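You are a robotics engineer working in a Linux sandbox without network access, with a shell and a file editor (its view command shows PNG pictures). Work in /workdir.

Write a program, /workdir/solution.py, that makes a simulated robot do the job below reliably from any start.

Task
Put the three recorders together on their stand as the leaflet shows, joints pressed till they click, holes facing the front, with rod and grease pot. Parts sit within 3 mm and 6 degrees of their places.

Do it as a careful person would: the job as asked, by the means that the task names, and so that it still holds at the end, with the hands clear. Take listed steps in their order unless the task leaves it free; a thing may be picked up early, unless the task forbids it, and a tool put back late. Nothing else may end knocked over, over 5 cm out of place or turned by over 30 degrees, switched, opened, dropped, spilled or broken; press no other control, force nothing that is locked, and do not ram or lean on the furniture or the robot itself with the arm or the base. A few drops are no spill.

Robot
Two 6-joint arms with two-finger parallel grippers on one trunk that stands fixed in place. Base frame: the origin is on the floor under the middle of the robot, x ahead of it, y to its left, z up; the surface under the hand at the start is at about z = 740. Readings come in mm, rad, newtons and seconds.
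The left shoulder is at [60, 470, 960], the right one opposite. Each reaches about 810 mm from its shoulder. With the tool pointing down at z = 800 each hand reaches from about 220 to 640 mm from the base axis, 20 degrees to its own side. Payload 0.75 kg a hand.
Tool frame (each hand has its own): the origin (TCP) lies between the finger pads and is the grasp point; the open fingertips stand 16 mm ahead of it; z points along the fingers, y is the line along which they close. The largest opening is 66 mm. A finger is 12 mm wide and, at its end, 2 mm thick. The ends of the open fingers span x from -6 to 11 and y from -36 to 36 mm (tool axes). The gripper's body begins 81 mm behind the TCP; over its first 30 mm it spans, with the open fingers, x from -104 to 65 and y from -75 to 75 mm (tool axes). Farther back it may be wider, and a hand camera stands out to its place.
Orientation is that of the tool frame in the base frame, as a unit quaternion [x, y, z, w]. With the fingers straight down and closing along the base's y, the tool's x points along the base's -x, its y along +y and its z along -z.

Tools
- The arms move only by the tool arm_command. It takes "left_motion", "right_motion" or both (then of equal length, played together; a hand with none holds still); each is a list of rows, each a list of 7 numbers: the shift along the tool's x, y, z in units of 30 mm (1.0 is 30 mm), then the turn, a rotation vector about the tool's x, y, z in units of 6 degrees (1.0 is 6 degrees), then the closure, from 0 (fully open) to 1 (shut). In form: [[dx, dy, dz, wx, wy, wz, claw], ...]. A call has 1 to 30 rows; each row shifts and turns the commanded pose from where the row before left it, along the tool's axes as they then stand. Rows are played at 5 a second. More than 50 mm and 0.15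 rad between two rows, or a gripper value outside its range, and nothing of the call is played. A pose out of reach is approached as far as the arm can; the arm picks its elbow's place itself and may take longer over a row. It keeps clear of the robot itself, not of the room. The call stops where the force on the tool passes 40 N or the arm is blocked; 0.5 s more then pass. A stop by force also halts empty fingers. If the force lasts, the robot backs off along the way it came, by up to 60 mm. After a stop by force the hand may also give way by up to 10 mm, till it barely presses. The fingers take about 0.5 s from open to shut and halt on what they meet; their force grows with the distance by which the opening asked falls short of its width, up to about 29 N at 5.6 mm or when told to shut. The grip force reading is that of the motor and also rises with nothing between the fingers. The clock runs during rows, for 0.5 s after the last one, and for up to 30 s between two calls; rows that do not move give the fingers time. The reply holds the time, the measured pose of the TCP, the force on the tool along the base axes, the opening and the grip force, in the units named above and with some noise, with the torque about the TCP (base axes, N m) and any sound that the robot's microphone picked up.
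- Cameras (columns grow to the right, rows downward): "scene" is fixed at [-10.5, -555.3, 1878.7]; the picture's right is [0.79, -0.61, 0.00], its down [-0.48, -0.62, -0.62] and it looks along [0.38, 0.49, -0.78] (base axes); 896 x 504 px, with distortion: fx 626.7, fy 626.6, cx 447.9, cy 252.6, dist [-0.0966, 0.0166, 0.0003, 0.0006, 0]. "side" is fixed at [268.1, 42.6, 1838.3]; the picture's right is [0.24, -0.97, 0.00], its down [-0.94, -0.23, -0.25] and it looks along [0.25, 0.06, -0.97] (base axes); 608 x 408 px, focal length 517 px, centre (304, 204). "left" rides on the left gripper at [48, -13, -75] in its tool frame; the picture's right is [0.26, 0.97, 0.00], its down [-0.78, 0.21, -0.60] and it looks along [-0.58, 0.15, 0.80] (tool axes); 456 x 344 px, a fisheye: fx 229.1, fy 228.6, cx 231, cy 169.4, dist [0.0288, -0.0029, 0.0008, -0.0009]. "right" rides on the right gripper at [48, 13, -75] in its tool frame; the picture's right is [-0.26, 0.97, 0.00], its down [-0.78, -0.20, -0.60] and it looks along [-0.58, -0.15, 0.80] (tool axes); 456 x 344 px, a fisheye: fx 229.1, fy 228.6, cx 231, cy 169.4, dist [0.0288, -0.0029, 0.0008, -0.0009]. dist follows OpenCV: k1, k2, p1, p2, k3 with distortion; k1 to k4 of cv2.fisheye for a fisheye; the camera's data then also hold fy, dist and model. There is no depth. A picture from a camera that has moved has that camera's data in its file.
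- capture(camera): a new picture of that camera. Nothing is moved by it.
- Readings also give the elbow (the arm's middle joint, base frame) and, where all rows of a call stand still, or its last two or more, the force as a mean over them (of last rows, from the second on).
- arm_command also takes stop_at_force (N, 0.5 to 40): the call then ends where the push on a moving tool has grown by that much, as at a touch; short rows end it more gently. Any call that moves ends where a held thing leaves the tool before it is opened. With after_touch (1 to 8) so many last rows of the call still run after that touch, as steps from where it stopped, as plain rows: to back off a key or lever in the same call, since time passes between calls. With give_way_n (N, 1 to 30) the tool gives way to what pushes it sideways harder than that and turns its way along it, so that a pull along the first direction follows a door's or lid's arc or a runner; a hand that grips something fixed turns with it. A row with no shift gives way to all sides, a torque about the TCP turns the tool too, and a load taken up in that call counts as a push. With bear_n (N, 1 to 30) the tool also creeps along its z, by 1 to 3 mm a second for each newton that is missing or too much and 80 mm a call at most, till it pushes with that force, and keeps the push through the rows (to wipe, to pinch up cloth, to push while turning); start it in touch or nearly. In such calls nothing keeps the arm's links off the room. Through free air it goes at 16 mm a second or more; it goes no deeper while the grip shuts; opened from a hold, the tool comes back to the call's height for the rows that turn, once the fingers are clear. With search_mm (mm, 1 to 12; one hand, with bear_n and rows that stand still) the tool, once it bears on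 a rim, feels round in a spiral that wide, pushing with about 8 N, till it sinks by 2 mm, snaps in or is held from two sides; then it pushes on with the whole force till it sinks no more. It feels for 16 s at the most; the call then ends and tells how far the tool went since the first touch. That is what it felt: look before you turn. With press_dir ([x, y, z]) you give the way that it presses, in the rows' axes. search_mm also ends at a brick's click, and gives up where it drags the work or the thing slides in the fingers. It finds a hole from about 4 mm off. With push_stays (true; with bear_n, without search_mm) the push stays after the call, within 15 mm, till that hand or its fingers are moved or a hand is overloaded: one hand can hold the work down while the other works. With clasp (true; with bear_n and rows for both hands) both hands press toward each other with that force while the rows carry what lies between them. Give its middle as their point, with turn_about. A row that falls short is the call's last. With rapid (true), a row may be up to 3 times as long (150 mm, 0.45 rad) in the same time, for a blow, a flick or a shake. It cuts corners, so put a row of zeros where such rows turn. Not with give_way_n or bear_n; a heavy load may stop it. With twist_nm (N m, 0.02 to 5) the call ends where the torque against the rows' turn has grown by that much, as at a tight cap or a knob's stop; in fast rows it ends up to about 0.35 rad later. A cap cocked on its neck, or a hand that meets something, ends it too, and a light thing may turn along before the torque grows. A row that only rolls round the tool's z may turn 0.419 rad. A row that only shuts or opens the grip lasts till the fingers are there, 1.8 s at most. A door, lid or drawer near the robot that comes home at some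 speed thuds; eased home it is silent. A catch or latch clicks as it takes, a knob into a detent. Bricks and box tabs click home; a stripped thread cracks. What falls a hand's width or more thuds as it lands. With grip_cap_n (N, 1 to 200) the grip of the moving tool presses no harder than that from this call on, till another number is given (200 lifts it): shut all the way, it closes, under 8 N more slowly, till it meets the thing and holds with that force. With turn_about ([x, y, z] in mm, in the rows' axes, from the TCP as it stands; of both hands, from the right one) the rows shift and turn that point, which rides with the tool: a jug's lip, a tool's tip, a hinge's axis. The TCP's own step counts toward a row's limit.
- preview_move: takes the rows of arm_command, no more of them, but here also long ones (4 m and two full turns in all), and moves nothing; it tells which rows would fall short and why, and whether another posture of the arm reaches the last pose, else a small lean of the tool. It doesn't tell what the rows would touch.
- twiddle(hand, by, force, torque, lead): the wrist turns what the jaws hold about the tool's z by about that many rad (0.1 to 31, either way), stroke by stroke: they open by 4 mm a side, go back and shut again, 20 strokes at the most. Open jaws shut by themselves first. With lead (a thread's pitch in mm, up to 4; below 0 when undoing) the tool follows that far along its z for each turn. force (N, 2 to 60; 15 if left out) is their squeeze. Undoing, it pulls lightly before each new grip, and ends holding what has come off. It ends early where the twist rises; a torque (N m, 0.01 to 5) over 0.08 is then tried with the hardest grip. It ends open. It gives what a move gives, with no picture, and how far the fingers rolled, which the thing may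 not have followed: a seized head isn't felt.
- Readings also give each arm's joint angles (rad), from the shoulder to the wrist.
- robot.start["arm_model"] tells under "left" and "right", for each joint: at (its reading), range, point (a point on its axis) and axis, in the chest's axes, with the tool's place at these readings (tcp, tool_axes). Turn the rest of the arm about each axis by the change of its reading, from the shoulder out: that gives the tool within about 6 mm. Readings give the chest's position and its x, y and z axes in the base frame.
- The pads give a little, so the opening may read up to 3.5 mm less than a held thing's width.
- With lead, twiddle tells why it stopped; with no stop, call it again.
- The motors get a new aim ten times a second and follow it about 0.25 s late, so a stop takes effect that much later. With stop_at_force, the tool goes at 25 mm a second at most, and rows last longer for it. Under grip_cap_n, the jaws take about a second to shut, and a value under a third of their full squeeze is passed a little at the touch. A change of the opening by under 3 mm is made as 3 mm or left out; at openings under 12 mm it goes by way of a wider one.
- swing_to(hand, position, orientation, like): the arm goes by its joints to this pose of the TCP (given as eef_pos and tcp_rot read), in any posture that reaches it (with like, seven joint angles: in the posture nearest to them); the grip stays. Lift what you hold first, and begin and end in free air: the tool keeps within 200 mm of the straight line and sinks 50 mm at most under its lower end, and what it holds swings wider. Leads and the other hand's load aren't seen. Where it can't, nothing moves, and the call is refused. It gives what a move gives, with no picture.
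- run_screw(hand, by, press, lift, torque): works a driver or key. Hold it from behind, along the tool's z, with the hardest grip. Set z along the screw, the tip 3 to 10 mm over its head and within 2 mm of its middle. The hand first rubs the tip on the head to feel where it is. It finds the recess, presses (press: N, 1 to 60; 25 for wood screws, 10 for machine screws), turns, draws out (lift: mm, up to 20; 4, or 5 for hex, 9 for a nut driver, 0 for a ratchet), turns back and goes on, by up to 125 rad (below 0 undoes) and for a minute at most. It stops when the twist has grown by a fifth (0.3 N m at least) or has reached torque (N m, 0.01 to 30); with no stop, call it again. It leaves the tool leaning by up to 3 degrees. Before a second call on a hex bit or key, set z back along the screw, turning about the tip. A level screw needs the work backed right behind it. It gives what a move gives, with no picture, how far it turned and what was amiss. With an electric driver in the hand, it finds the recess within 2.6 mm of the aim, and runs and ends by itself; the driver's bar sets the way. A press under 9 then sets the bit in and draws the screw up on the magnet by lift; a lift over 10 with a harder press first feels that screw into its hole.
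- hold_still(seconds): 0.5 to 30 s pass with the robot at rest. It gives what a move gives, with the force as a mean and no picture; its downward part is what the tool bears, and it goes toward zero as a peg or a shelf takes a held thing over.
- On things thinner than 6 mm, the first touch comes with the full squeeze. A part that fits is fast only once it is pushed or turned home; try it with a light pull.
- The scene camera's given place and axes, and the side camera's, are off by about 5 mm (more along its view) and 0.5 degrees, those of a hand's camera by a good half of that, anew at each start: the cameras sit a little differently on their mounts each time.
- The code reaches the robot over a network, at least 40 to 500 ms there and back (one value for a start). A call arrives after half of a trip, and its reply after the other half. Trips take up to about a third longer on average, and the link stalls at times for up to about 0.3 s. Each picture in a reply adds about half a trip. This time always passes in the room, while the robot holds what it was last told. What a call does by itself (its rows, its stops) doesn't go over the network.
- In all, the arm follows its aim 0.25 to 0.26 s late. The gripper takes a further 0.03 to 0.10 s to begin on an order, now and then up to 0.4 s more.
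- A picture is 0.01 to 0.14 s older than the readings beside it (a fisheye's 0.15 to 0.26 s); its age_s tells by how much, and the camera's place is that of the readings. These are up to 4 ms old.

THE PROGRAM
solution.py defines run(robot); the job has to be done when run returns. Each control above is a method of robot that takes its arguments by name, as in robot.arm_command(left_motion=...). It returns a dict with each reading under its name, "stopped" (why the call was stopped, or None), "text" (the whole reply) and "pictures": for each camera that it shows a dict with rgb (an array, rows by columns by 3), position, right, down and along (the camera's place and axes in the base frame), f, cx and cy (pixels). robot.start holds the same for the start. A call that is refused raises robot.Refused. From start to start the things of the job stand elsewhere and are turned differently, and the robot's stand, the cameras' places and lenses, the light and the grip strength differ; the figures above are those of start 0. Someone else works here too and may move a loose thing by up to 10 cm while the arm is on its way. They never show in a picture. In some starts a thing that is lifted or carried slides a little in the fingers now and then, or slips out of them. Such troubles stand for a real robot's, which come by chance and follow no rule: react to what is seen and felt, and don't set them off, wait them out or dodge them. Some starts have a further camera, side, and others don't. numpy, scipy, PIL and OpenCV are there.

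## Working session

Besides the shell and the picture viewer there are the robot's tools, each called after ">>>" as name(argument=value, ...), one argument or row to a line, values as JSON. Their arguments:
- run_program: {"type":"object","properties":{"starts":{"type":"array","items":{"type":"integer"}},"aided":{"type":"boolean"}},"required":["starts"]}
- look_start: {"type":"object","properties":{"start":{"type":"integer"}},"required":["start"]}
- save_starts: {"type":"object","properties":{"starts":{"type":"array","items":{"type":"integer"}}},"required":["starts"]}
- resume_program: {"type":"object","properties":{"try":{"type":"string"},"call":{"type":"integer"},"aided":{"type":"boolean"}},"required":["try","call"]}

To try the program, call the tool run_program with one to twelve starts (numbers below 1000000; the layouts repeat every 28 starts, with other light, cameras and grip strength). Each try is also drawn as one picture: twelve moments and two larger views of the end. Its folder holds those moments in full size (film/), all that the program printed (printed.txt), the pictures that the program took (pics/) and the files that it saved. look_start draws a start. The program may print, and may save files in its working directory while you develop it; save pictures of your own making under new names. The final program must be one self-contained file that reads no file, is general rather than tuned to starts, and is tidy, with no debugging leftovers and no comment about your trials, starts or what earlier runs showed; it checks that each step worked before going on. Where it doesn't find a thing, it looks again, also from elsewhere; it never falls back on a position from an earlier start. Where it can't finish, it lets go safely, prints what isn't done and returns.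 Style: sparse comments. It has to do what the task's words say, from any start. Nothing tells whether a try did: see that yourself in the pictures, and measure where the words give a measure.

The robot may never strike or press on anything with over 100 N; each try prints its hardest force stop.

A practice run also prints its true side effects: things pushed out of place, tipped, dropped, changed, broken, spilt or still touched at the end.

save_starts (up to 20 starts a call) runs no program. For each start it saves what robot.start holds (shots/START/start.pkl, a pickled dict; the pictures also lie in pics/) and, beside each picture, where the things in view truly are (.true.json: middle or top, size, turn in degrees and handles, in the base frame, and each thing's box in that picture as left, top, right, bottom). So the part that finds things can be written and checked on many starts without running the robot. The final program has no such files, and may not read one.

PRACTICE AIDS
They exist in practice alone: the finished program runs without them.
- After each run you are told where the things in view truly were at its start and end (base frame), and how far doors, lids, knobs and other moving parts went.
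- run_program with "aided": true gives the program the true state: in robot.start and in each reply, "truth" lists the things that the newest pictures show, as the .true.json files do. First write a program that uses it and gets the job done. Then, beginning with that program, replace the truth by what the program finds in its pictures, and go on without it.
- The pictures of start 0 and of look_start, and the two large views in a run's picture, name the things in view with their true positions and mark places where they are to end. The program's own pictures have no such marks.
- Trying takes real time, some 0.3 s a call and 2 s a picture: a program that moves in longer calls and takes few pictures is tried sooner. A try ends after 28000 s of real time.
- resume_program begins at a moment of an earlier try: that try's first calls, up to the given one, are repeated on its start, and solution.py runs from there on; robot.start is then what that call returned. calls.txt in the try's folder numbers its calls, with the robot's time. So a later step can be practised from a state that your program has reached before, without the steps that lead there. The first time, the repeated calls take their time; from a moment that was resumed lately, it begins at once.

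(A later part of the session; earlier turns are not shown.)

View /workdir/runs/035_start97/film.png

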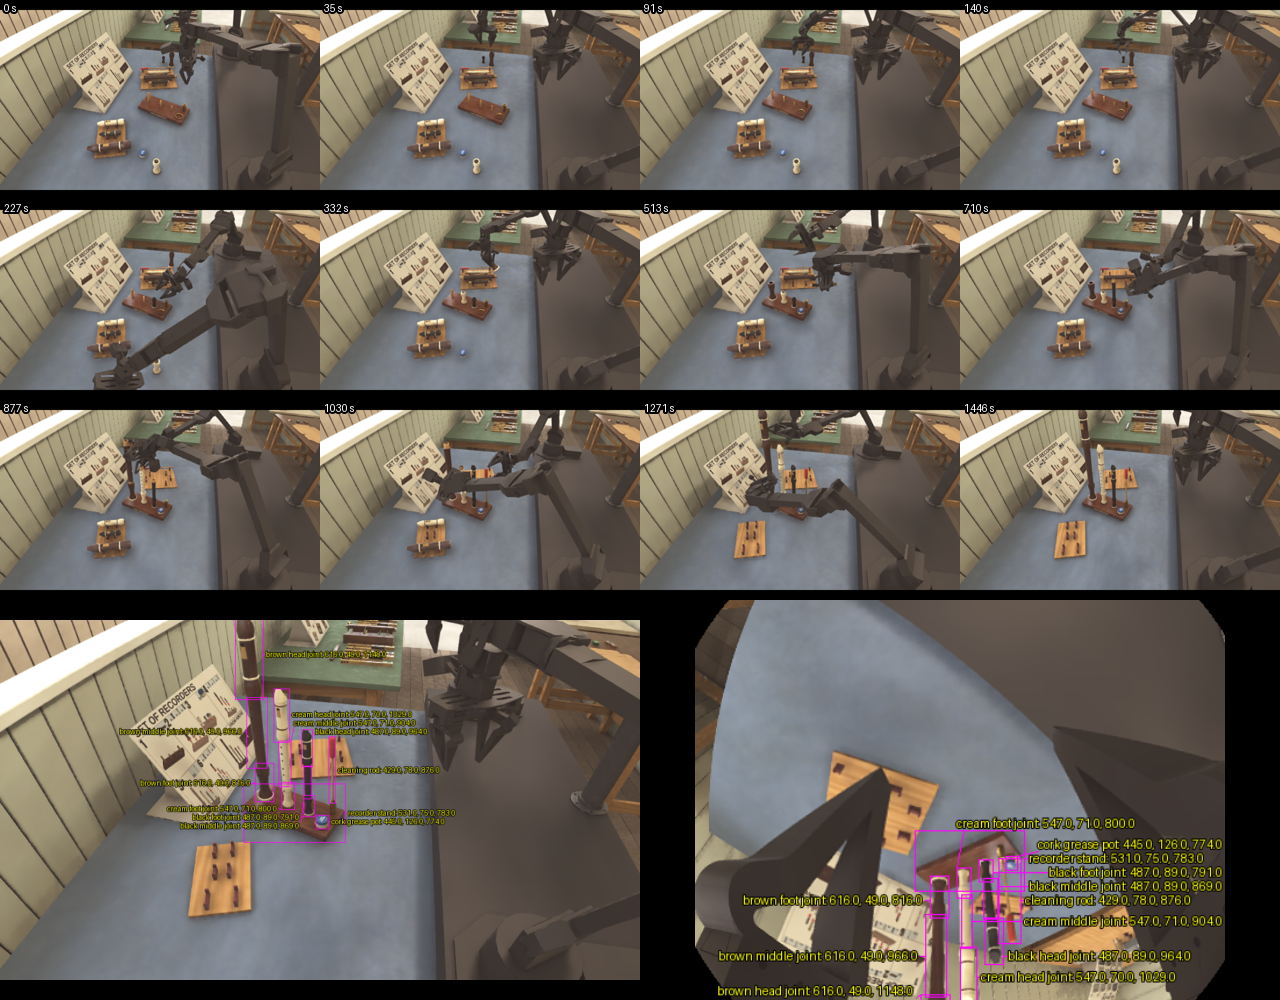

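>>> run_program(
  starts=[84,87,89,90,91,92,94],
)

```text
start 84: the program ran to its end; ended at 1250 s after 714 calls; force stops 0; side effects: none; picture: runs/036_start84/film.png
truly, at the start (base frame, mm): recorder stand middle [470.0, 157.0, 783.0], turned -101.0 degrees; brown foot joint middle [461.0, -270.0, 792.0], turned -98.0 degrees; cream foot joint middle [351.0, 530.0, 776.0], turned 124.0 degrees; black foot joint middle [536.0, -286.0, 767.0], turned 34.0 degrees; cleaning rod middle [531.0, -207.0, 772.0], turned -89.0 degrees; cork grease pot middle [441.0, 605.0, 750.0], turned -79.0 degrees; brown middle joint middle [530.0, -97.0, 772.0], turned -89.0 degrees; brown head joint middle [532.0, 476.0, 772.0], turned -85.0 degrees; cream middle joint middle [530.0, -152.0, 772.0], turned -89.0 degrees; cream head joint middle [544.0, 341.0, 772.0], turned -85.0 degrees; black middle joint middle [529.0, -43.0, 772.0], turned -89.0 degrees; black head joint middle [538.0, 406.0, 772.0], turned -85.0 degrees; long felted rest middle [533.0, -121.0, 756.0], turned -89.0 degrees
truly, at the end (base frame, mm): recorder stand middle [470.0, 157.0, 783.0], turned -101.0 degrees; brown foot joint middle [487.0, 243.0, 816.0], turned -101.0 degrees; cream foot joint middle [473.0, 173.0, 800.0], turned -100.0 degrees; black foot joint middle [462.0, 112.0, 791.0], turned -101.0 degrees; cleaning rod middle [476.0, 52.0, 876.0], turned -46.0 degrees; cork grease pot middle [429.0, 65.0, 774.0], turned -115.0 degrees; brown middle joint middle [487.0, 243.0, 967.0], turned -101.0 degrees; brown head joint middle [487.0, 243.0, 1148.0], turned -101.0 degrees; cream middle joint middle [473.0, 173.0, 904.0], turned -100.0 degrees;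 cream head joint middle [473.0, 173.0, 1029.0], turned -101.0 degrees; black middle joint middle [462.0, 112.0, 869.0], turned -100.0 degrees; black head joint middle [461.0, 112.0, 964.0], turned -102.0 degrees
All three recorders, the rod and the pot are in place.

start 87: the program ran to its end; ended at 1603 s after 824 calls; force stops 0; side effects: none; picture: runs/036_start87/film.png
truly, at the start (base frame, mm): recorder stand middle [477.0, 102.0, 783.0], turned -116.0 degrees; brown foot joint middle [501.0, -371.0, 792.0], turned -87.0 degrees; cream foot joint middle [356.0, 385.0, 776.0], turned -1.0 degrees; black foot joint middle [625.0, -338.0, 767.0], turned -104.0 degrees; cleaning rod middle [564.0, -248.0, 772.0], turned -93.0 degrees; cork grease pot middle [686.0, 479.0, 750.0], turned 11.0 degrees; brown middle joint middle [570.0, -139.0, 772.0], turned -93.0 degrees; brown head joint middle [555.0, 425.0, 772.0], turned -90.0 degrees; cream middle joint middle [566.0, -194.0, 772.0], turned -93.0 degrees; cream head joint middle [555.0, 290.0, 772.0], turned -90.0 degrees; black middle joint middle [572.0, -84.0, 772.0], turned -93.0 degrees; black head joint middle [555.0, 355.0, 772.0], turned -90.0 degrees; long felted rest middle [571.0, -162.0, 756.0], turned -93.0 degrees
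truly, at the end (base frame, mm): recorder stand middle [476.0, 103.0, 783.0], turned -116.0 degrees; brown foot joint middle [515.0, 182.0, 816.0], turned -114.0 degrees; cream foot joint middle [482.0, 117.0, 800.0], turned -116.0 degrees; black foot joint middle [455.0, 62.0, 791.0], turned -115.0 degrees; cleaning rod middle [458.0, -3.0, 876.0], turned -53.0 degrees; cork grease pot middle [411.0, 25.0, 774.0], turned -4.0 degrees; brown middle joint middle [515.0, 182.0, 967.0], turned -115.0 degrees; brown head joint middle [515.0, 182.0, 1148.0], turned -116.0 degrees; cream middle joint middle [482.0, 117.0, 904.0], turned -117.0 degrees; cream head joint middle [483.0, 117.0, 1029.0], turned -117.0 degrees; black middle joint middle [455.0, 62.0, 869.0], turned -115.0 degrees; black head joint middle [455.0, 62.0, 964.0], turned -114.0 degrees
All three recorders, the rod and the pot are in place.

start 89: the program ran to its end; ended at 1346 s after 686 calls; force stops 0; side effects: none; picture: runs/036_start89/film.png
truly, at the start (base frame, mm): recorder stand middle [547.0, -33.0, 783.0], turned -165.0 degrees; brown foot joint middle [383.0, -427.0, 792.0], turned -79.0 degrees; cream foot joint middle [402.0, 386.0, 776.0], turned -154.0 degrees; black foot joint middle [651.0, -297.0, 767.0], turned -99.0 degrees; cleaning rod middle [480.0, -347.0, 772.0], turned -93.0 degrees; cork grease pot middle [534.0, 389.0, 750.0], turned 2.0 degrees; brown middle joint middle [485.0, -238.0, 772.0], turned -93.0 degrees; brown head joint middle [555.0, 326.0, 772.0], turned -91.0 degrees; cream middle joint middle [482.0, -293.0, 772.0], turned -93.0 degrees; cream head joint middle [554.0, 191.0, 772.0], turned -91.0 degrees; black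 middle joint middle [487.0, -183.0, 772.0], turned -93.0 degrees; black head joint middle [554.0, 256.0, 772.0], turned -91.0 degrees; long felted rest middle [487.0, -261.0, 756.0], turned -93.0 degrees; short felted rest middle [554.0, 259.0, 755.0], turned -91.0 degrees
truly, at the end (base frame, mm): recorder stand middle [547.0, -33.0, 783.0], turned -165.0 degrees; brown foot joint middle [632.0, -9.0, 816.0], turned -165.0 degrees; cream foot joint middle [562.0, -29.0, 800.0], turned -165.0 degrees; black foot joint middle [502.0, -45.0, 791.0], turned -164.0 degrees; cleaning rod middle [457.0, -85.0, 877.0], turned -51.0 degrees; cork grease pot middle [446.0, -36.0, 774.0], turned 8.0 degrees; brown middle joint middle [632.0, -9.0, 966.0], turned -166.0 degrees; brown head joint middle [632.0, -9.0, 1148.0], turned -167.0 degrees; cream middle joint middle [562.0, -29.0, 904.0], turned -166.0 degrees; cream head joint middle [563.0, -29.0, 1029.0], turned -165.0 degrees; black middle joint middle [502.0, -45.0, 869.0], turned -164.0 degrees; black head joint middle [502.0, -45.0, 964.0], turned -164.0 degrees
All three recorders, the rod and the pot are in place.

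start 90: the program ran to its end; ended at 1516 s after 730 calls; force stops 0; side effects: none; picture: runs/036_start90/film.png
truly, at the start (base frame, mm): recorder stand middle [456.0, 92.0, 783.0], turned -98.0 degrees; brown foot joint middle [403.0, -205.0, 792.0], turned -26.0 degrees; cream foot joint middle [504.0, 538.0, 776.0], turned -145.0 degrees; black foot joint middle [513.0, -348.0, 767.0], turned -97.0 degrees; cleaning rod middle [566.0, -253.0, 772.0], turned -89.0 degrees; cork grease pot middle [688.0, 499.0, 750.0], turned -85.0 degrees; brown middle joint middle [564.0, -144.0, 772.0], turned -89.0 degrees; brown head joint middle [483.0, 427.0, 772.0], turned -77.0 degrees; cream middle joint middle [564.0, -199.0, 772.0], turned -89.0 degrees; cream head joint middle [513.0, 295.0, 772.0], turned -77.0 degrees; black middle joint middle [562.0, -89.0, 772.0], turned -89.0 degrees; black head joint middle [498.0, 358.0, 772.0], turned -77.0 degrees; short felted rest middle [498.0, 361.0, 755.0], turned -77.0 degrees; long felted rest middle [566.0, -167.0, 756.0], turned -89.0 degrees
truly, at the end (base frame, mm): recorder stand middle [456.0, 92.0, 783.0], turned -98.0 degrees; brown foot joint middle [468.0, 179.0, 816.0], turned -98.0 degrees; cream foot joint middle [458.0, 108.0, 800.0], turned -96.0 degrees; black foot joint middle [450.0, 46.0, 791.0], turned -97.0 degrees; cleaning rod middle [469.0, -10.0, 876.0], turned -32.0 degrees; cork grease pot middle [420.0, -2.0, 774.0], turned -107.0 degrees; brown middle joint middle [468.0, 179.0, 966.0], turned -98.0 degrees; brown head joint middle [469.0, 179.0, 1148.0], turned -98.0 degrees; cream middle joint middle [458.0, 108.0, 904.0], turned -98.0 degrees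; cream head joint middle [459.0, 108.0, 1029.0], turned -97.0 degrees; black middle joint middle [450.0, 46.0, 869.0], turned -98.0 degrees; black head joint middle [450.0, 46.0, 964.0], turned -99.0 degrees
All three recorders, the rod and the pot are in place.

start 91: the program ran to its end; ended at 1487 s after 823 calls; force stops 0; side effects: none; picture: runs/036_start91/film.png
truly, at the start (base frame, mm): recorder stand middle [464.0, 44.0, 783.0], turned -95.0 degrees; brown foot joint middle [472.0, -432.0, 792.0], turned 58.0 degrees; cream foot joint middle [399.0, 496.0, 776.0], turned 7.0 degrees; black foot joint middle [534.0, -421.0, 767.0], turned -113.0 degrees; cleaning rod middle [597.0, -309.0, 772.0], turned -91.0 degrees; cork grease pot middle [566.0, 509.0, 750.0], turned -106.0 degrees; brown middle joint middle [598.0, -200.0, 772.0], turned -91.0 degrees; brown head joint middle [447.0, 385.0, 772.0], turned -88.0 degrees; cream middle joint middle [597.0, -255.0, 772.0], turned -91.0 degrees; cream head joint middle [452.0, 250.0, 772.0], turned -88.0 degrees; black middle joint middle [598.0, -145.0, 772.0], turned -91.0 degrees; black head joint middle [450.0, 315.0, 772.0], turned -88.0 degrees; long felted rest middle [600.0, -223.0, 756.0], turned -91.0 degrees; short felted rest middle [450.0, 318.0, 755.0], turned -88.0 degrees
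truly, at the end (base frame, mm): recorder stand middle [463.0, 43.0, 783.0], turned -95.0 degrees; brown foot joint middle [470.0, 131.0, 816.0], turned -95.0 degrees; cream foot joint middle [464.0, 59.0, 800.0], turned -94.0 degrees; black foot joint middle [459.0, -3.0, 791.0], turned -94.0 degrees; cleaning rod middle [482.0, -64.0, 876.0], turned -16.0 degrees; cork grease pot middle [431.0, -53.0, 774.0], turned -82.0 degrees; brown middle joint middle [470.0, 131.0, 967.0], turned -93.0 degrees; brown head joint middle [470.0, 132.0, 1148.0], turned -96.0 degrees; cream middle joint middle [464.0, 59.0, 904.0], turned -95.0 degrees; cream head joint middle [464.0, 59.0, 1029.0], turned -95.0 degrees; black middle joint middle [459.0, -3.0, 869.0], turned -95.0 degrees; black head joint middle [459.0, -3.0, 964.0], turned -95.0 degrees; short felted rest middle [450.0, 317.0, 755.0], turned -88.0 degrees
All three recorders, the rod and the pot are in place.

start 92: the program ran to its end; ended at 1416 s after 779 calls; force stops 0; side effects: none; picture: runs/036_start92/film.png
truly, at the start (base frame, mm): recorder stand middle [513.0, 72.0, 783.0], turned 163.0 degrees; brown foot joint middle [416.0, -359.0, 792.0], turned -70.0 degrees; cream foot joint middle [497.0, 548.0, 776.0], turned -99.0 degrees; black foot joint middle [573.0, -333.0, 767.0], turned -70.0 degrees; cleaning rod middle [541.0, -250.0, 772.0], turned -93.0 degrees; cork grease pot middle [630.0, 492.0, 750.0], turned -103.0 degrees; brown middle joint middle [548.0, -141.0, 772.0], turned -93.0 degrees; brown head joint middle [445.0, 409.0, 772.0], turned -103.0 degrees; cream middle joint middle [544.0, -195.0, 772.0], turned -93.0 degrees; cream head joint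 middle [414.0, 278.0, 772.0], turned -103.0 degrees; black middle joint middle [550.0, -86.0, 772.0], turned -93.0 degrees; black head joint middle [428.0, 341.0, 772.0], turned -103.0 degrees; long felted rest middle [549.0, -164.0, 756.0], turned -93.0 degrees; short felted rest middle [429.0, 344.0, 755.0], turned -103.0 degrees
truly, at the end (base frame, mm): recorder stand middle [513.0, 71.0, 783.0], turned 163.0 degrees; brown foot joint middle [597.0, 46.0, 816.0], turned 165.0 degrees; cream foot joint middle [529.0, 67.0, 800.0], turned 165.0 degrees; black foot joint middle [469.0, 85.0, 791.0], turned 164.0 degrees; cleaning rod middle [409.0, 76.0, 876.0], turned -35.0 degrees; cork grease pot middle [426.0, 122.0, 774.0], turned -20.0 degrees; brown middle joint middle [597.0, 46.0, 966.0], turned 163.0 degrees; brown head joint middle [598.0, 46.0, 1148.0], turned 164.0 degrees; cream middle joint middle [529.0, 67.0, 904.0], turned 164.0 degrees; cream head joint middle [528.0, 66.0, 1029.0], turned 164.0 degrees; black middle joint middle [469.0, 85.0, 869.0], turned 164.0 degrees; black head joint middle [468.0, 85.0, 965.0], turned 163.0 degrees; short felted rest middle [430.0, 344.0, 755.0], turned -101.0 degrees
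All three recorders, the rod and the pot are in place.

start 94: the program ran to its end; ended at 1533 s after 725 calls; force stops 0; side effects: none; picture: runs/036_start94/film.png
truly, at the start (base frame, mm): recorder stand middle [449.0, 105.0, 783.0], turned -106.0 degrees; brown foot joint middle [355.0, -196.0, 792.0], turned -107.0 degrees; cream foot joint middle [380.0, 451.0, 776.0], turned 159.0 degrees; black foot joint middle [678.0, -347.0, 767.0], turned 98.0 degrees; cleaning rod middle [537.0, -247.0, 772.0], turned -89.0 degrees; cork grease pot middle [616.0, 538.0, 750.0], turned -70.0 degrees; brown middle joint middle [535.0, -137.0, 772.0], turned -89.0 degrees; brown head joint middle [657.0, 407.0, 772.0], turned -95.0 degrees; cream middle joint middle [535.0, -192.0, 772.0], turned -89.0 degrees; cream head joint middle [646.0, 272.0, 772.0], turned -95.0 degrees; black middle joint middle [533.0, -82.0, 772.0], turned -89.0 degrees; black head joint middle [652.0, 337.0, 772.0], turned -95.0 degrees; long felted rest middle [538.0, -161.0, 756.0], turned -89.0 degrees
truly, at the end (base frame, mm): recorder stand middle [448.0, 105.0, 783.0], turned -106.0 degrees; brown foot joint middle [473.0, 190.0, 816.0], turned -106.0 degrees; cream foot joint middle [453.0, 121.0, 800.0], turned -106.0 degrees; black foot joint middle [435.0, 61.0, 791.0], turned -105.0 degrees; cleaning rod middle [444.0, -3.0, 876.0], turned -45.0 degrees; cork grease pot middle [397.0, 18.0, 774.0], turned -117.0 degrees; brown middle joint middle [473.0, 190.0, 966.0], turned -106.0 degrees; brown head joint middle [473.0, 190.0, 1148.0], turned -107.0 degrees; cream middle joint middle [453.0, 121.0, 904.0], turned -108.0 degrees; cream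 head joint middle [453.0, 121.0, 1029.0], turned -106.0 degrees; black middle joint middle [435.0, 61.0, 869.0], turned -105.0 degrees; black head joint middle [435.0, 61.0, 964.0], turned -105.0 degrees
the fingers missed the black head
All three recorders, the rod and the pot are in place.
```

```bash
cd /workdir; md5sum solution.py runs/036_start94/solution.py runs/034_start88/solution.py; grep -n "^import\|^from\|open(\|pickle\|truth\|imwrite" solution.py; grep -n "SOCKET\b.*=\|RING\b.*=" solution.py | head -3; sed -n '/^def rod_shape/,/^def /p;/^def stand_shape/,/^def /p' solution.py | head -40; python3 - <<'E'
import numpy as np, solution as S
E={88:((537,222,14),(633,272),(639,222)),105:((501,156,30),(573,234),(598,185)),101:((484,34,29),(563,110),(582,60)),96:((558,178,-33),(658,150),(628,105)),
98:((488,78,20),(573,140),(589,89)),86:((551,95,-119),(524,-10),(483,20)),111:((489,96,-85),(528,-5),(473,-3)),85:((438,157,-29),(539,133),(513,88)),
97:((531,75,163),(429,78),(445,126)),103:((516,171,-149),(440,94),(419,142)),84:((470,157,-101),(476,52),(429,65)),87:((476,103,-116),(458,-3),(411,25)),
89:((547,-33,-165),(457,-85),(446,-36)),90:((456,92,-98),(469,-10),(420,-2)),91:((463,43,-95),(482,-64),(431,-53)),92:((513,71,163),(409,76),(426,122)),94:((448,105,-106),(444,-3),(397,18))}
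for s,((x,y,a),rod,pot) in E.items():
    c,n=np.cos(np.radians(a)),np.sin(np.radians(a)); R=np.array([[c,n],[-n,c]])
    r=R@(np.array(rod)-(x,y))-S.SOCKET; p=R@(np.array(pot)-(x,y))-S.RING
    print(s,'rod',np.round(r,1),'%.1f'%np.hypot(*r),'pot',np.round(p,1),'%.1f'%np.hypot(*p))
E
```

```text
a710629e8308e8dac07a5121c862e980  solution.py
a710629e8308e8dac07a5121c862e980  runs/036_start94/solution.py
a710629e8308e8dac07a5121c862e980  runs/034_start88/solution.py
8:import cv2
9:import numpy as np
10:from scipy.spatial import ConvexHull
11:from scipy.spatial.transform import Rotation
507:RING, SOCKET = (98.5, -24.0), (102.5, 28.2)
def rod_shape():
    return [Lathe([(0, 0, "oak"), (0, 2.6, "oak"), (171.6, 2.6, "red"), (171.6, 4.6, "red"), (174.6, 6.6, "red"),
                   (221.6, 6.6, "red"), (224.6, 4.6, "red"), (224.6, 0, "red")])]


def pot_shape():
def stand_shape():
    h = STAND_TOP
    pegs = [Lathe([(h, 0, "peg"), (h, r, "peg"), (top - 5, r, "peg"), (top, 0.57 * r, "peg"), (top, 0, "peg")], (x, 0, 0))
            for x, r, top in PEGS.values()]
    ring = Lathe([(h, 15.5, "brass"), (h, 20.2, "brass"), (30, 20.2, "brass"), (30, 15.5, "brass"), (h, 15.5, "brass")], (*RING, 0))
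    socket = Lathe([(h, 0, "brown"), (h, 8.2, "brown"), (61, 8.2, "brass"), (62, 8.2, "brass"), (62, 3.7, "dark"),
                    (h + 1, 3.7, "dark"), (h + 1, 0, "dark")], (*SOCKET, 0))
    return [board(125, 55, h, 4, "stand"), *pegs, ring, socket]


def leaflet_shape():
88 rod [ 2.7 -2.9] 4.0 pot [ 0.5 -0.7] 0.8
105 rod [-1.1  3.3] 3.5 pot [0.  0.6] 0.6
101 rod [ 3.4 -0. ] 3.4 pot [-0.2 -0.8] 0.8
96 rod [-3.4  2.8] 4.4 pot [-0.   0.9] 0.9
98 rod [-1.4  1. ] 1.7 pot [ 0.2 -0.2] 0.3
86 rod [ 2.4 -0.9] 2.6 pot [0.1 0.9] 0.9
111 rod [1.5 1.8] 2.4 pot [-1.3 -0.6] 1.4
85 rod [-2.5 -0.2] 2.5 pot [0.5 0. ] 0.5
97 rod [-4.1 -1.2] 4.3 pot [-1.3  0.4] 1.4
103 rod [ 2.3 -1.3] 2.7 pot [-0.4 -1.1] 1.2
84 rod [-0.6 -2.3] 2.3 pot [-0.4  1.3] 1.4
87 rod [0.7 2.1] 2.2 pot [ 0.1 -0.2] 0.2
89 rod [-2.1 -1.3] 2.5 pot [-0.2  0.8] 0.8
90 rod [-3.3 -1.1] 3.5 pot [-0.4  1.4] 1.5
91 rod [2.4 0.1] 2.4 pot [-0.1  0.5] 0.5
92 rod [-1.6 -2.6] 3.0 pot [-0.4  0.7] 0.8
94 rod [ 2.4 -2.3] 3.3 pot [-0.8 -1. ] 1.3
```

```bash
cd /workdir; md5sum solution.py; wc -l solution.py; ls; ls src; ls -t tries 2>/dev/null | head -30
```

```text
a710629e8308e8dac07a5121c862e980  solution.py
2494 solution.py
__pycache__
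armfit.py
ba.pkl
ba.py
build.py
dl.sh
dump.py
ed.py
ev.py
feas.py
fr.py
hd.pkl
hd.py
hr.pkl
hr.py
hw.pkl
hw.py
hw2.py
hw3.py
hw4.py
lf.py
lfr.py
lfs.py
mont.py
mv.py
o1.txt
o2.txt
off.py
old
pics
prof.py
pv.py
rel.py
rolls.py
rp.py
runs
shapes.py
shots
sim.py
simall.sh
solution.py
src
st.py
st2.py
start0
stretch.py
stub.py
stub2.py
sw.py
t.py
t2.py
t3.py
t4.py
t5.py
unw.py
v
yw.py
__pycache__
a_geom.py
b_kin.py
c_solid.py
d_parts.py
dev.py
e_world.py
f_find.py
g_room.py
h_motion.py
i_plan.py
j_watch.py
k_job.py
```

```bash
cd /workdir; grep -n "def \|^class " solution.py
```

```text
20:def unit(v):
25:def wrap(a):
29:def rot(v):
33:def rotvec(R):
37:def spin(axis, angle):
48:def pose(R=np.eye(3), p=(0, 0, 0)):
54:def inv(T):
59:def apply(T, points):
64:def adjoint(T):
70:def shift(x=0.0, y=0.0, z=0.0):
74:def turn(axis, angle):
78:def flat(x, y, z, yaw):
82:def yaw_of(T):
86:def moved(T, by):
90:def twist(v):
94:def gap_between(A, B):
100:def tool_pose(p, z, x):
106:def heading(a):
110:class Lens:
113:    def __init__(self, picture):
123:    def project(self, P):
141:    def rays(self, pixels):
154:def picture_pose(picture):
164:class Chain:
167:    def __init__(self, start, hand):
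181:    def links(self, q):
189:    def forward(self, q):
192:    def axes(self, q):
199:    def jacobian(self, q, about):
203:    def weight(self, q):
209:    def inverse(self, T):
225:    def slack(self, q):
229:    def nearest(self, T, q):
251:def slabs(normals, offsets, o, d):
260:class Hull:
263:    def __init__(self, corners, colour):
273:    def hit(self, o, d):
276:    def distance(self, points):
279:    def outline(self, eye, pitch):
289:def box(xs, ys, zs, colour):
293:def board(a, b, h, bevel, colour):
298:class Lathe:
301:    def __init__(self, rows, at=(0, 0, 0)):
313:    def radius(self, z):
317:    def hit(self, o, d):
336:    def distance(self, points):
343:    def outline(self, eye, pitch):
368:def cast(scene, eye, rays):
399:def tones(rgb):
404:def sample(image, pixels):
411:class View:
414:    def __init__(self, camera, picture):
420:    def project(self, C, points):
423:    def rays(self, C, pixels):
426:    def inside(self, pixels, margin=5):
433:def match_edge(profile, colours):
439:    def correlate(seen, wanted):
453:class Edges:
456:    def __init__(self, view, C, scene, wanted, spacing=5.0):
484:    def peaks(self, view, reach):
495:    def motion(self, view, C):
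511:def foot_shape(colour):
520:def middle_shape(colour):
528:def head_shape(colour):
531:    def band(z, below, above):
535:    def wood(*profile):
547:def marks(colour, kind):
558:def rod_shape():
563:def pot_shape():
567:def stand_shape():
577:def leaflet_shape():
592:def rest_shape(name):
599:def shapes():
610:def finger_shape(side):
617:def tube(radius, start, end):
641:def spread(shifts, turns):
652:class Node:
657:    def __init__(self, name, solids=()):
671:    def pose(self):
675:    def middle(self):
679:    def known(self):
682:    def within(self, other):
685:    def relative(self, ancestor):
688:    def jacobian(self, n):
693:    def nudge(self, x):
697:class Arm(Node):
702:    def __init__(self, start, hand):
710:    def note(self, reply):
716:    def refresh(self):
719:    def jacobian(self, n):
724:    def nudge(self, x):
730:    def scene(self, q=None):
737:class World:
740:    def __init__(self, start):
765:    def put(self, node, parent, local, doubt):
771:    def loosen(self, node, doubt):
774:    def hand_on(self, node, parent):
781:    def reframe(self, thing, roll):
788:    def learn_roll(self, thing, camera, roll, noise):
796:    def doubt(self, node, other, T):
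801:    def note(self, reply):
814:    def view(self, camera, picture):
823:    def nudge(self, x):
828:    def placed(self):
831:    def scene(self, camera=None, without=None):
838:    def leverage(self, view, C, camera, edges, things):
848:    def align(self, view, wanted):
881:    def rehearse(self, view, thing):
889:    def fit(self, view, wanted=None, enough=0.35):
911:def resemblance(tone, paint):
918:class Survey:
921:    def __init__(self, world, view, thing):
930:        def full(image, grow=1):
949:    def template(self, T, n):
965:    def score(self, template, poses):
978:    def rating(self, T):
981:    def refine(self, place, resting, step, turned):
990:    def search(self, resting, yaws, area):
1017:def mark_templates(colour, half, angle, u, v, blur):
1031:def shades(rgb):
1035:def warmth(rgb):
1040:def relief(patches):
1048:def correlate(strip, templates):
1056:def match_marks(view, C, scene, thing):
1103:def finger_balls(gap):
1107:def hand_balls(gap):
1111:def load_balls(thing, held):
1118:def clearance(T, balls, scene, floor=True):
1132:class Room:
1135:    def __init__(self, world, arm, gap=None, skip=(), alone=False, held=None):
1151:    def clear(self, q):
1162:    def passable(self, a, b, ends, margin):
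1172:    def ways_out(self, q, ends, margin, trail=()):
1192:    def route(self, start, goal, rng, trail=(), margin=22.0):
1222:    def shorten(self, path, ends, margin):
1244:class Trouble(Exception):
1248:class NoWay(Trouble):
1252:def straight(A, B, step=4.0):
1259:def unloaded(arm, q):
1264:def friction(arm, q):
1269:class Driver:
1272:    def __init__(self, robot):
1278:    def call(self, name, **arguments):
1288:    def check_grip(self, arm):
1295:    def capture(self, camera):
1298:    def conclude(self, arm, aim):
1306:    def send(self, arm, aims, **options):
1318:    def play(self, arm, postures, swing=False):
1338:    def bear(self, arm, T, more):
1345:    def relax(self, arm):
1349:    def follow(self, arm, path, pace=1.0):
1362:    def run_along(self, arm, path, pace):
1382:    def postures(self, arm, poses):
1392:    def glide(self, arm, T, pace=0.5):
1395:    def settle(self, arm, T, point=(0, 0, 0), within=0.7, tries=7):
1404:    def way_to(self, arm, goal):
1412:    def travel(self, arm, goal, path=None):
1427:    def grip(self, arm, gap, **options):
1438:def short_of(value, enough, span):
1442:def girth(thing, height):
1447:class Grasps:
1450:    def __init__(self, thing, spots=None):
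1480:    def any_way_round(self, cost):
1484:def rate(chain, stations):
1501:def berths(world, arm, thing, place, grasps, rise=45, G=None):
1511:def apart(first, second, opening):
1523:def crowding(first, second, opening):
1528:def meeting(world, thing, grasps, rng):
1552:def viewpoints(world, arm, point, distances, elevations, least, rng, n=900, azimuths=(-np.pi, np.pi), above=(14, 14), aside=0):
1566:def in_sight(world, arm, q, points, slack):
1574:def mark_points(thing, roll):
1583:def hidden(world, arm, thing, G):
1596:def turnings(world, arm, parts, part, grasps, by):
1616:def reading_distance(thing):
1620:class Watch(Driver):
1623:    def __init__(self, robot):
1630:    def other(self, arm):
1633:    def free_arms(self):
1636:    def built(self, colour):
1639:    def missing(self):
1642:    def park(self, arm):
1648:    def go(self, arm, goal):
1660:    def peek(self, views):
1671:    def candidates(self, survey, area):
1687:    def locate(self, view, thing, area=None):
1717:    def face_round(self, view):
1727:    def look(self, camera):
1746:    def refit(self, view, thing):
1758:    def recheck(self, view, thing, share):
1768:    def unsettle(self, thing, by, roll=2.0):
1774:    def read_marks(self, view, thing):
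1810:    def sights(self, thing, belief, scope):
1827:    def face(self, thing):
1834:    def show(self, thing):
1861:    def roll_doubt(self, thing):
1864:    def gauge(self, thing, within):
1874:    def scan(self, things):
1879:    def overlook(self, point):
1887:    def find(self, things):
1908:    def review(self):
1919:    def calibrate(self, arm, boards, distances, elevations):
1934:    def survey(self):
1959:class Job(Watch):
1961:    def __init__(self, robot):
1966:    def seat(self, thing):
1979:    def placings(self, arm, thing):
1992:    def count(self, record, arm, thing):
1997:    def best(self, cost, n):
2001:    def exchange(self, thing, giver, holds, hold_cost, cost):
2013:    def choose_pick(self, thing):
2035:    def hold(self, arm, thing):
2046:    def close_in(self, arm, thing, grasps, k, before):
2071:    def let_go(self, arm, thing):
2077:    def pick(self, thing):
2093:    def hand_over(self, thing, k, q):
2105:    def drop_offs(self, arm, thing, G, places, rise=45):
2110:    def approach(self, thing):
2120:    def regrasp(self, thing, urge):
2143:    def detour(self, thing):
2161:    def free_places(self, arm, thing, G, resting):
2170:    def stopover(self, arm, thing, G):
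2181:    def put_back(self, thing):
2195:    def set_down(self, thing, place, above):
2208:    def observe(self, thing, base, point):
2225:    def line_up(self, thing):
2230:        def check():
2268:    def insert(self, thing):
2272:        def at(z):
2275:        def height():
2312:    def clicked(self):
2315:    def press(self, arm, T, give, rim=np.inf):
2326:    def seated(self, thing, home):
2338:    def choose_turn(self, parts, choices, by):
2349:    def drive_home(self, thing):
2369:    def swivel(self, parts, by):
2390:    def askew(self, parts):
2394:    def plain_side(self, part):
2400:    def trim(self, colour, doubt=8):
2426:    def install(self, thing):
2443:    def assemble(self):
2458:    def withdraw(self):
2472:    def report(self):
2486:def run(robot):
```

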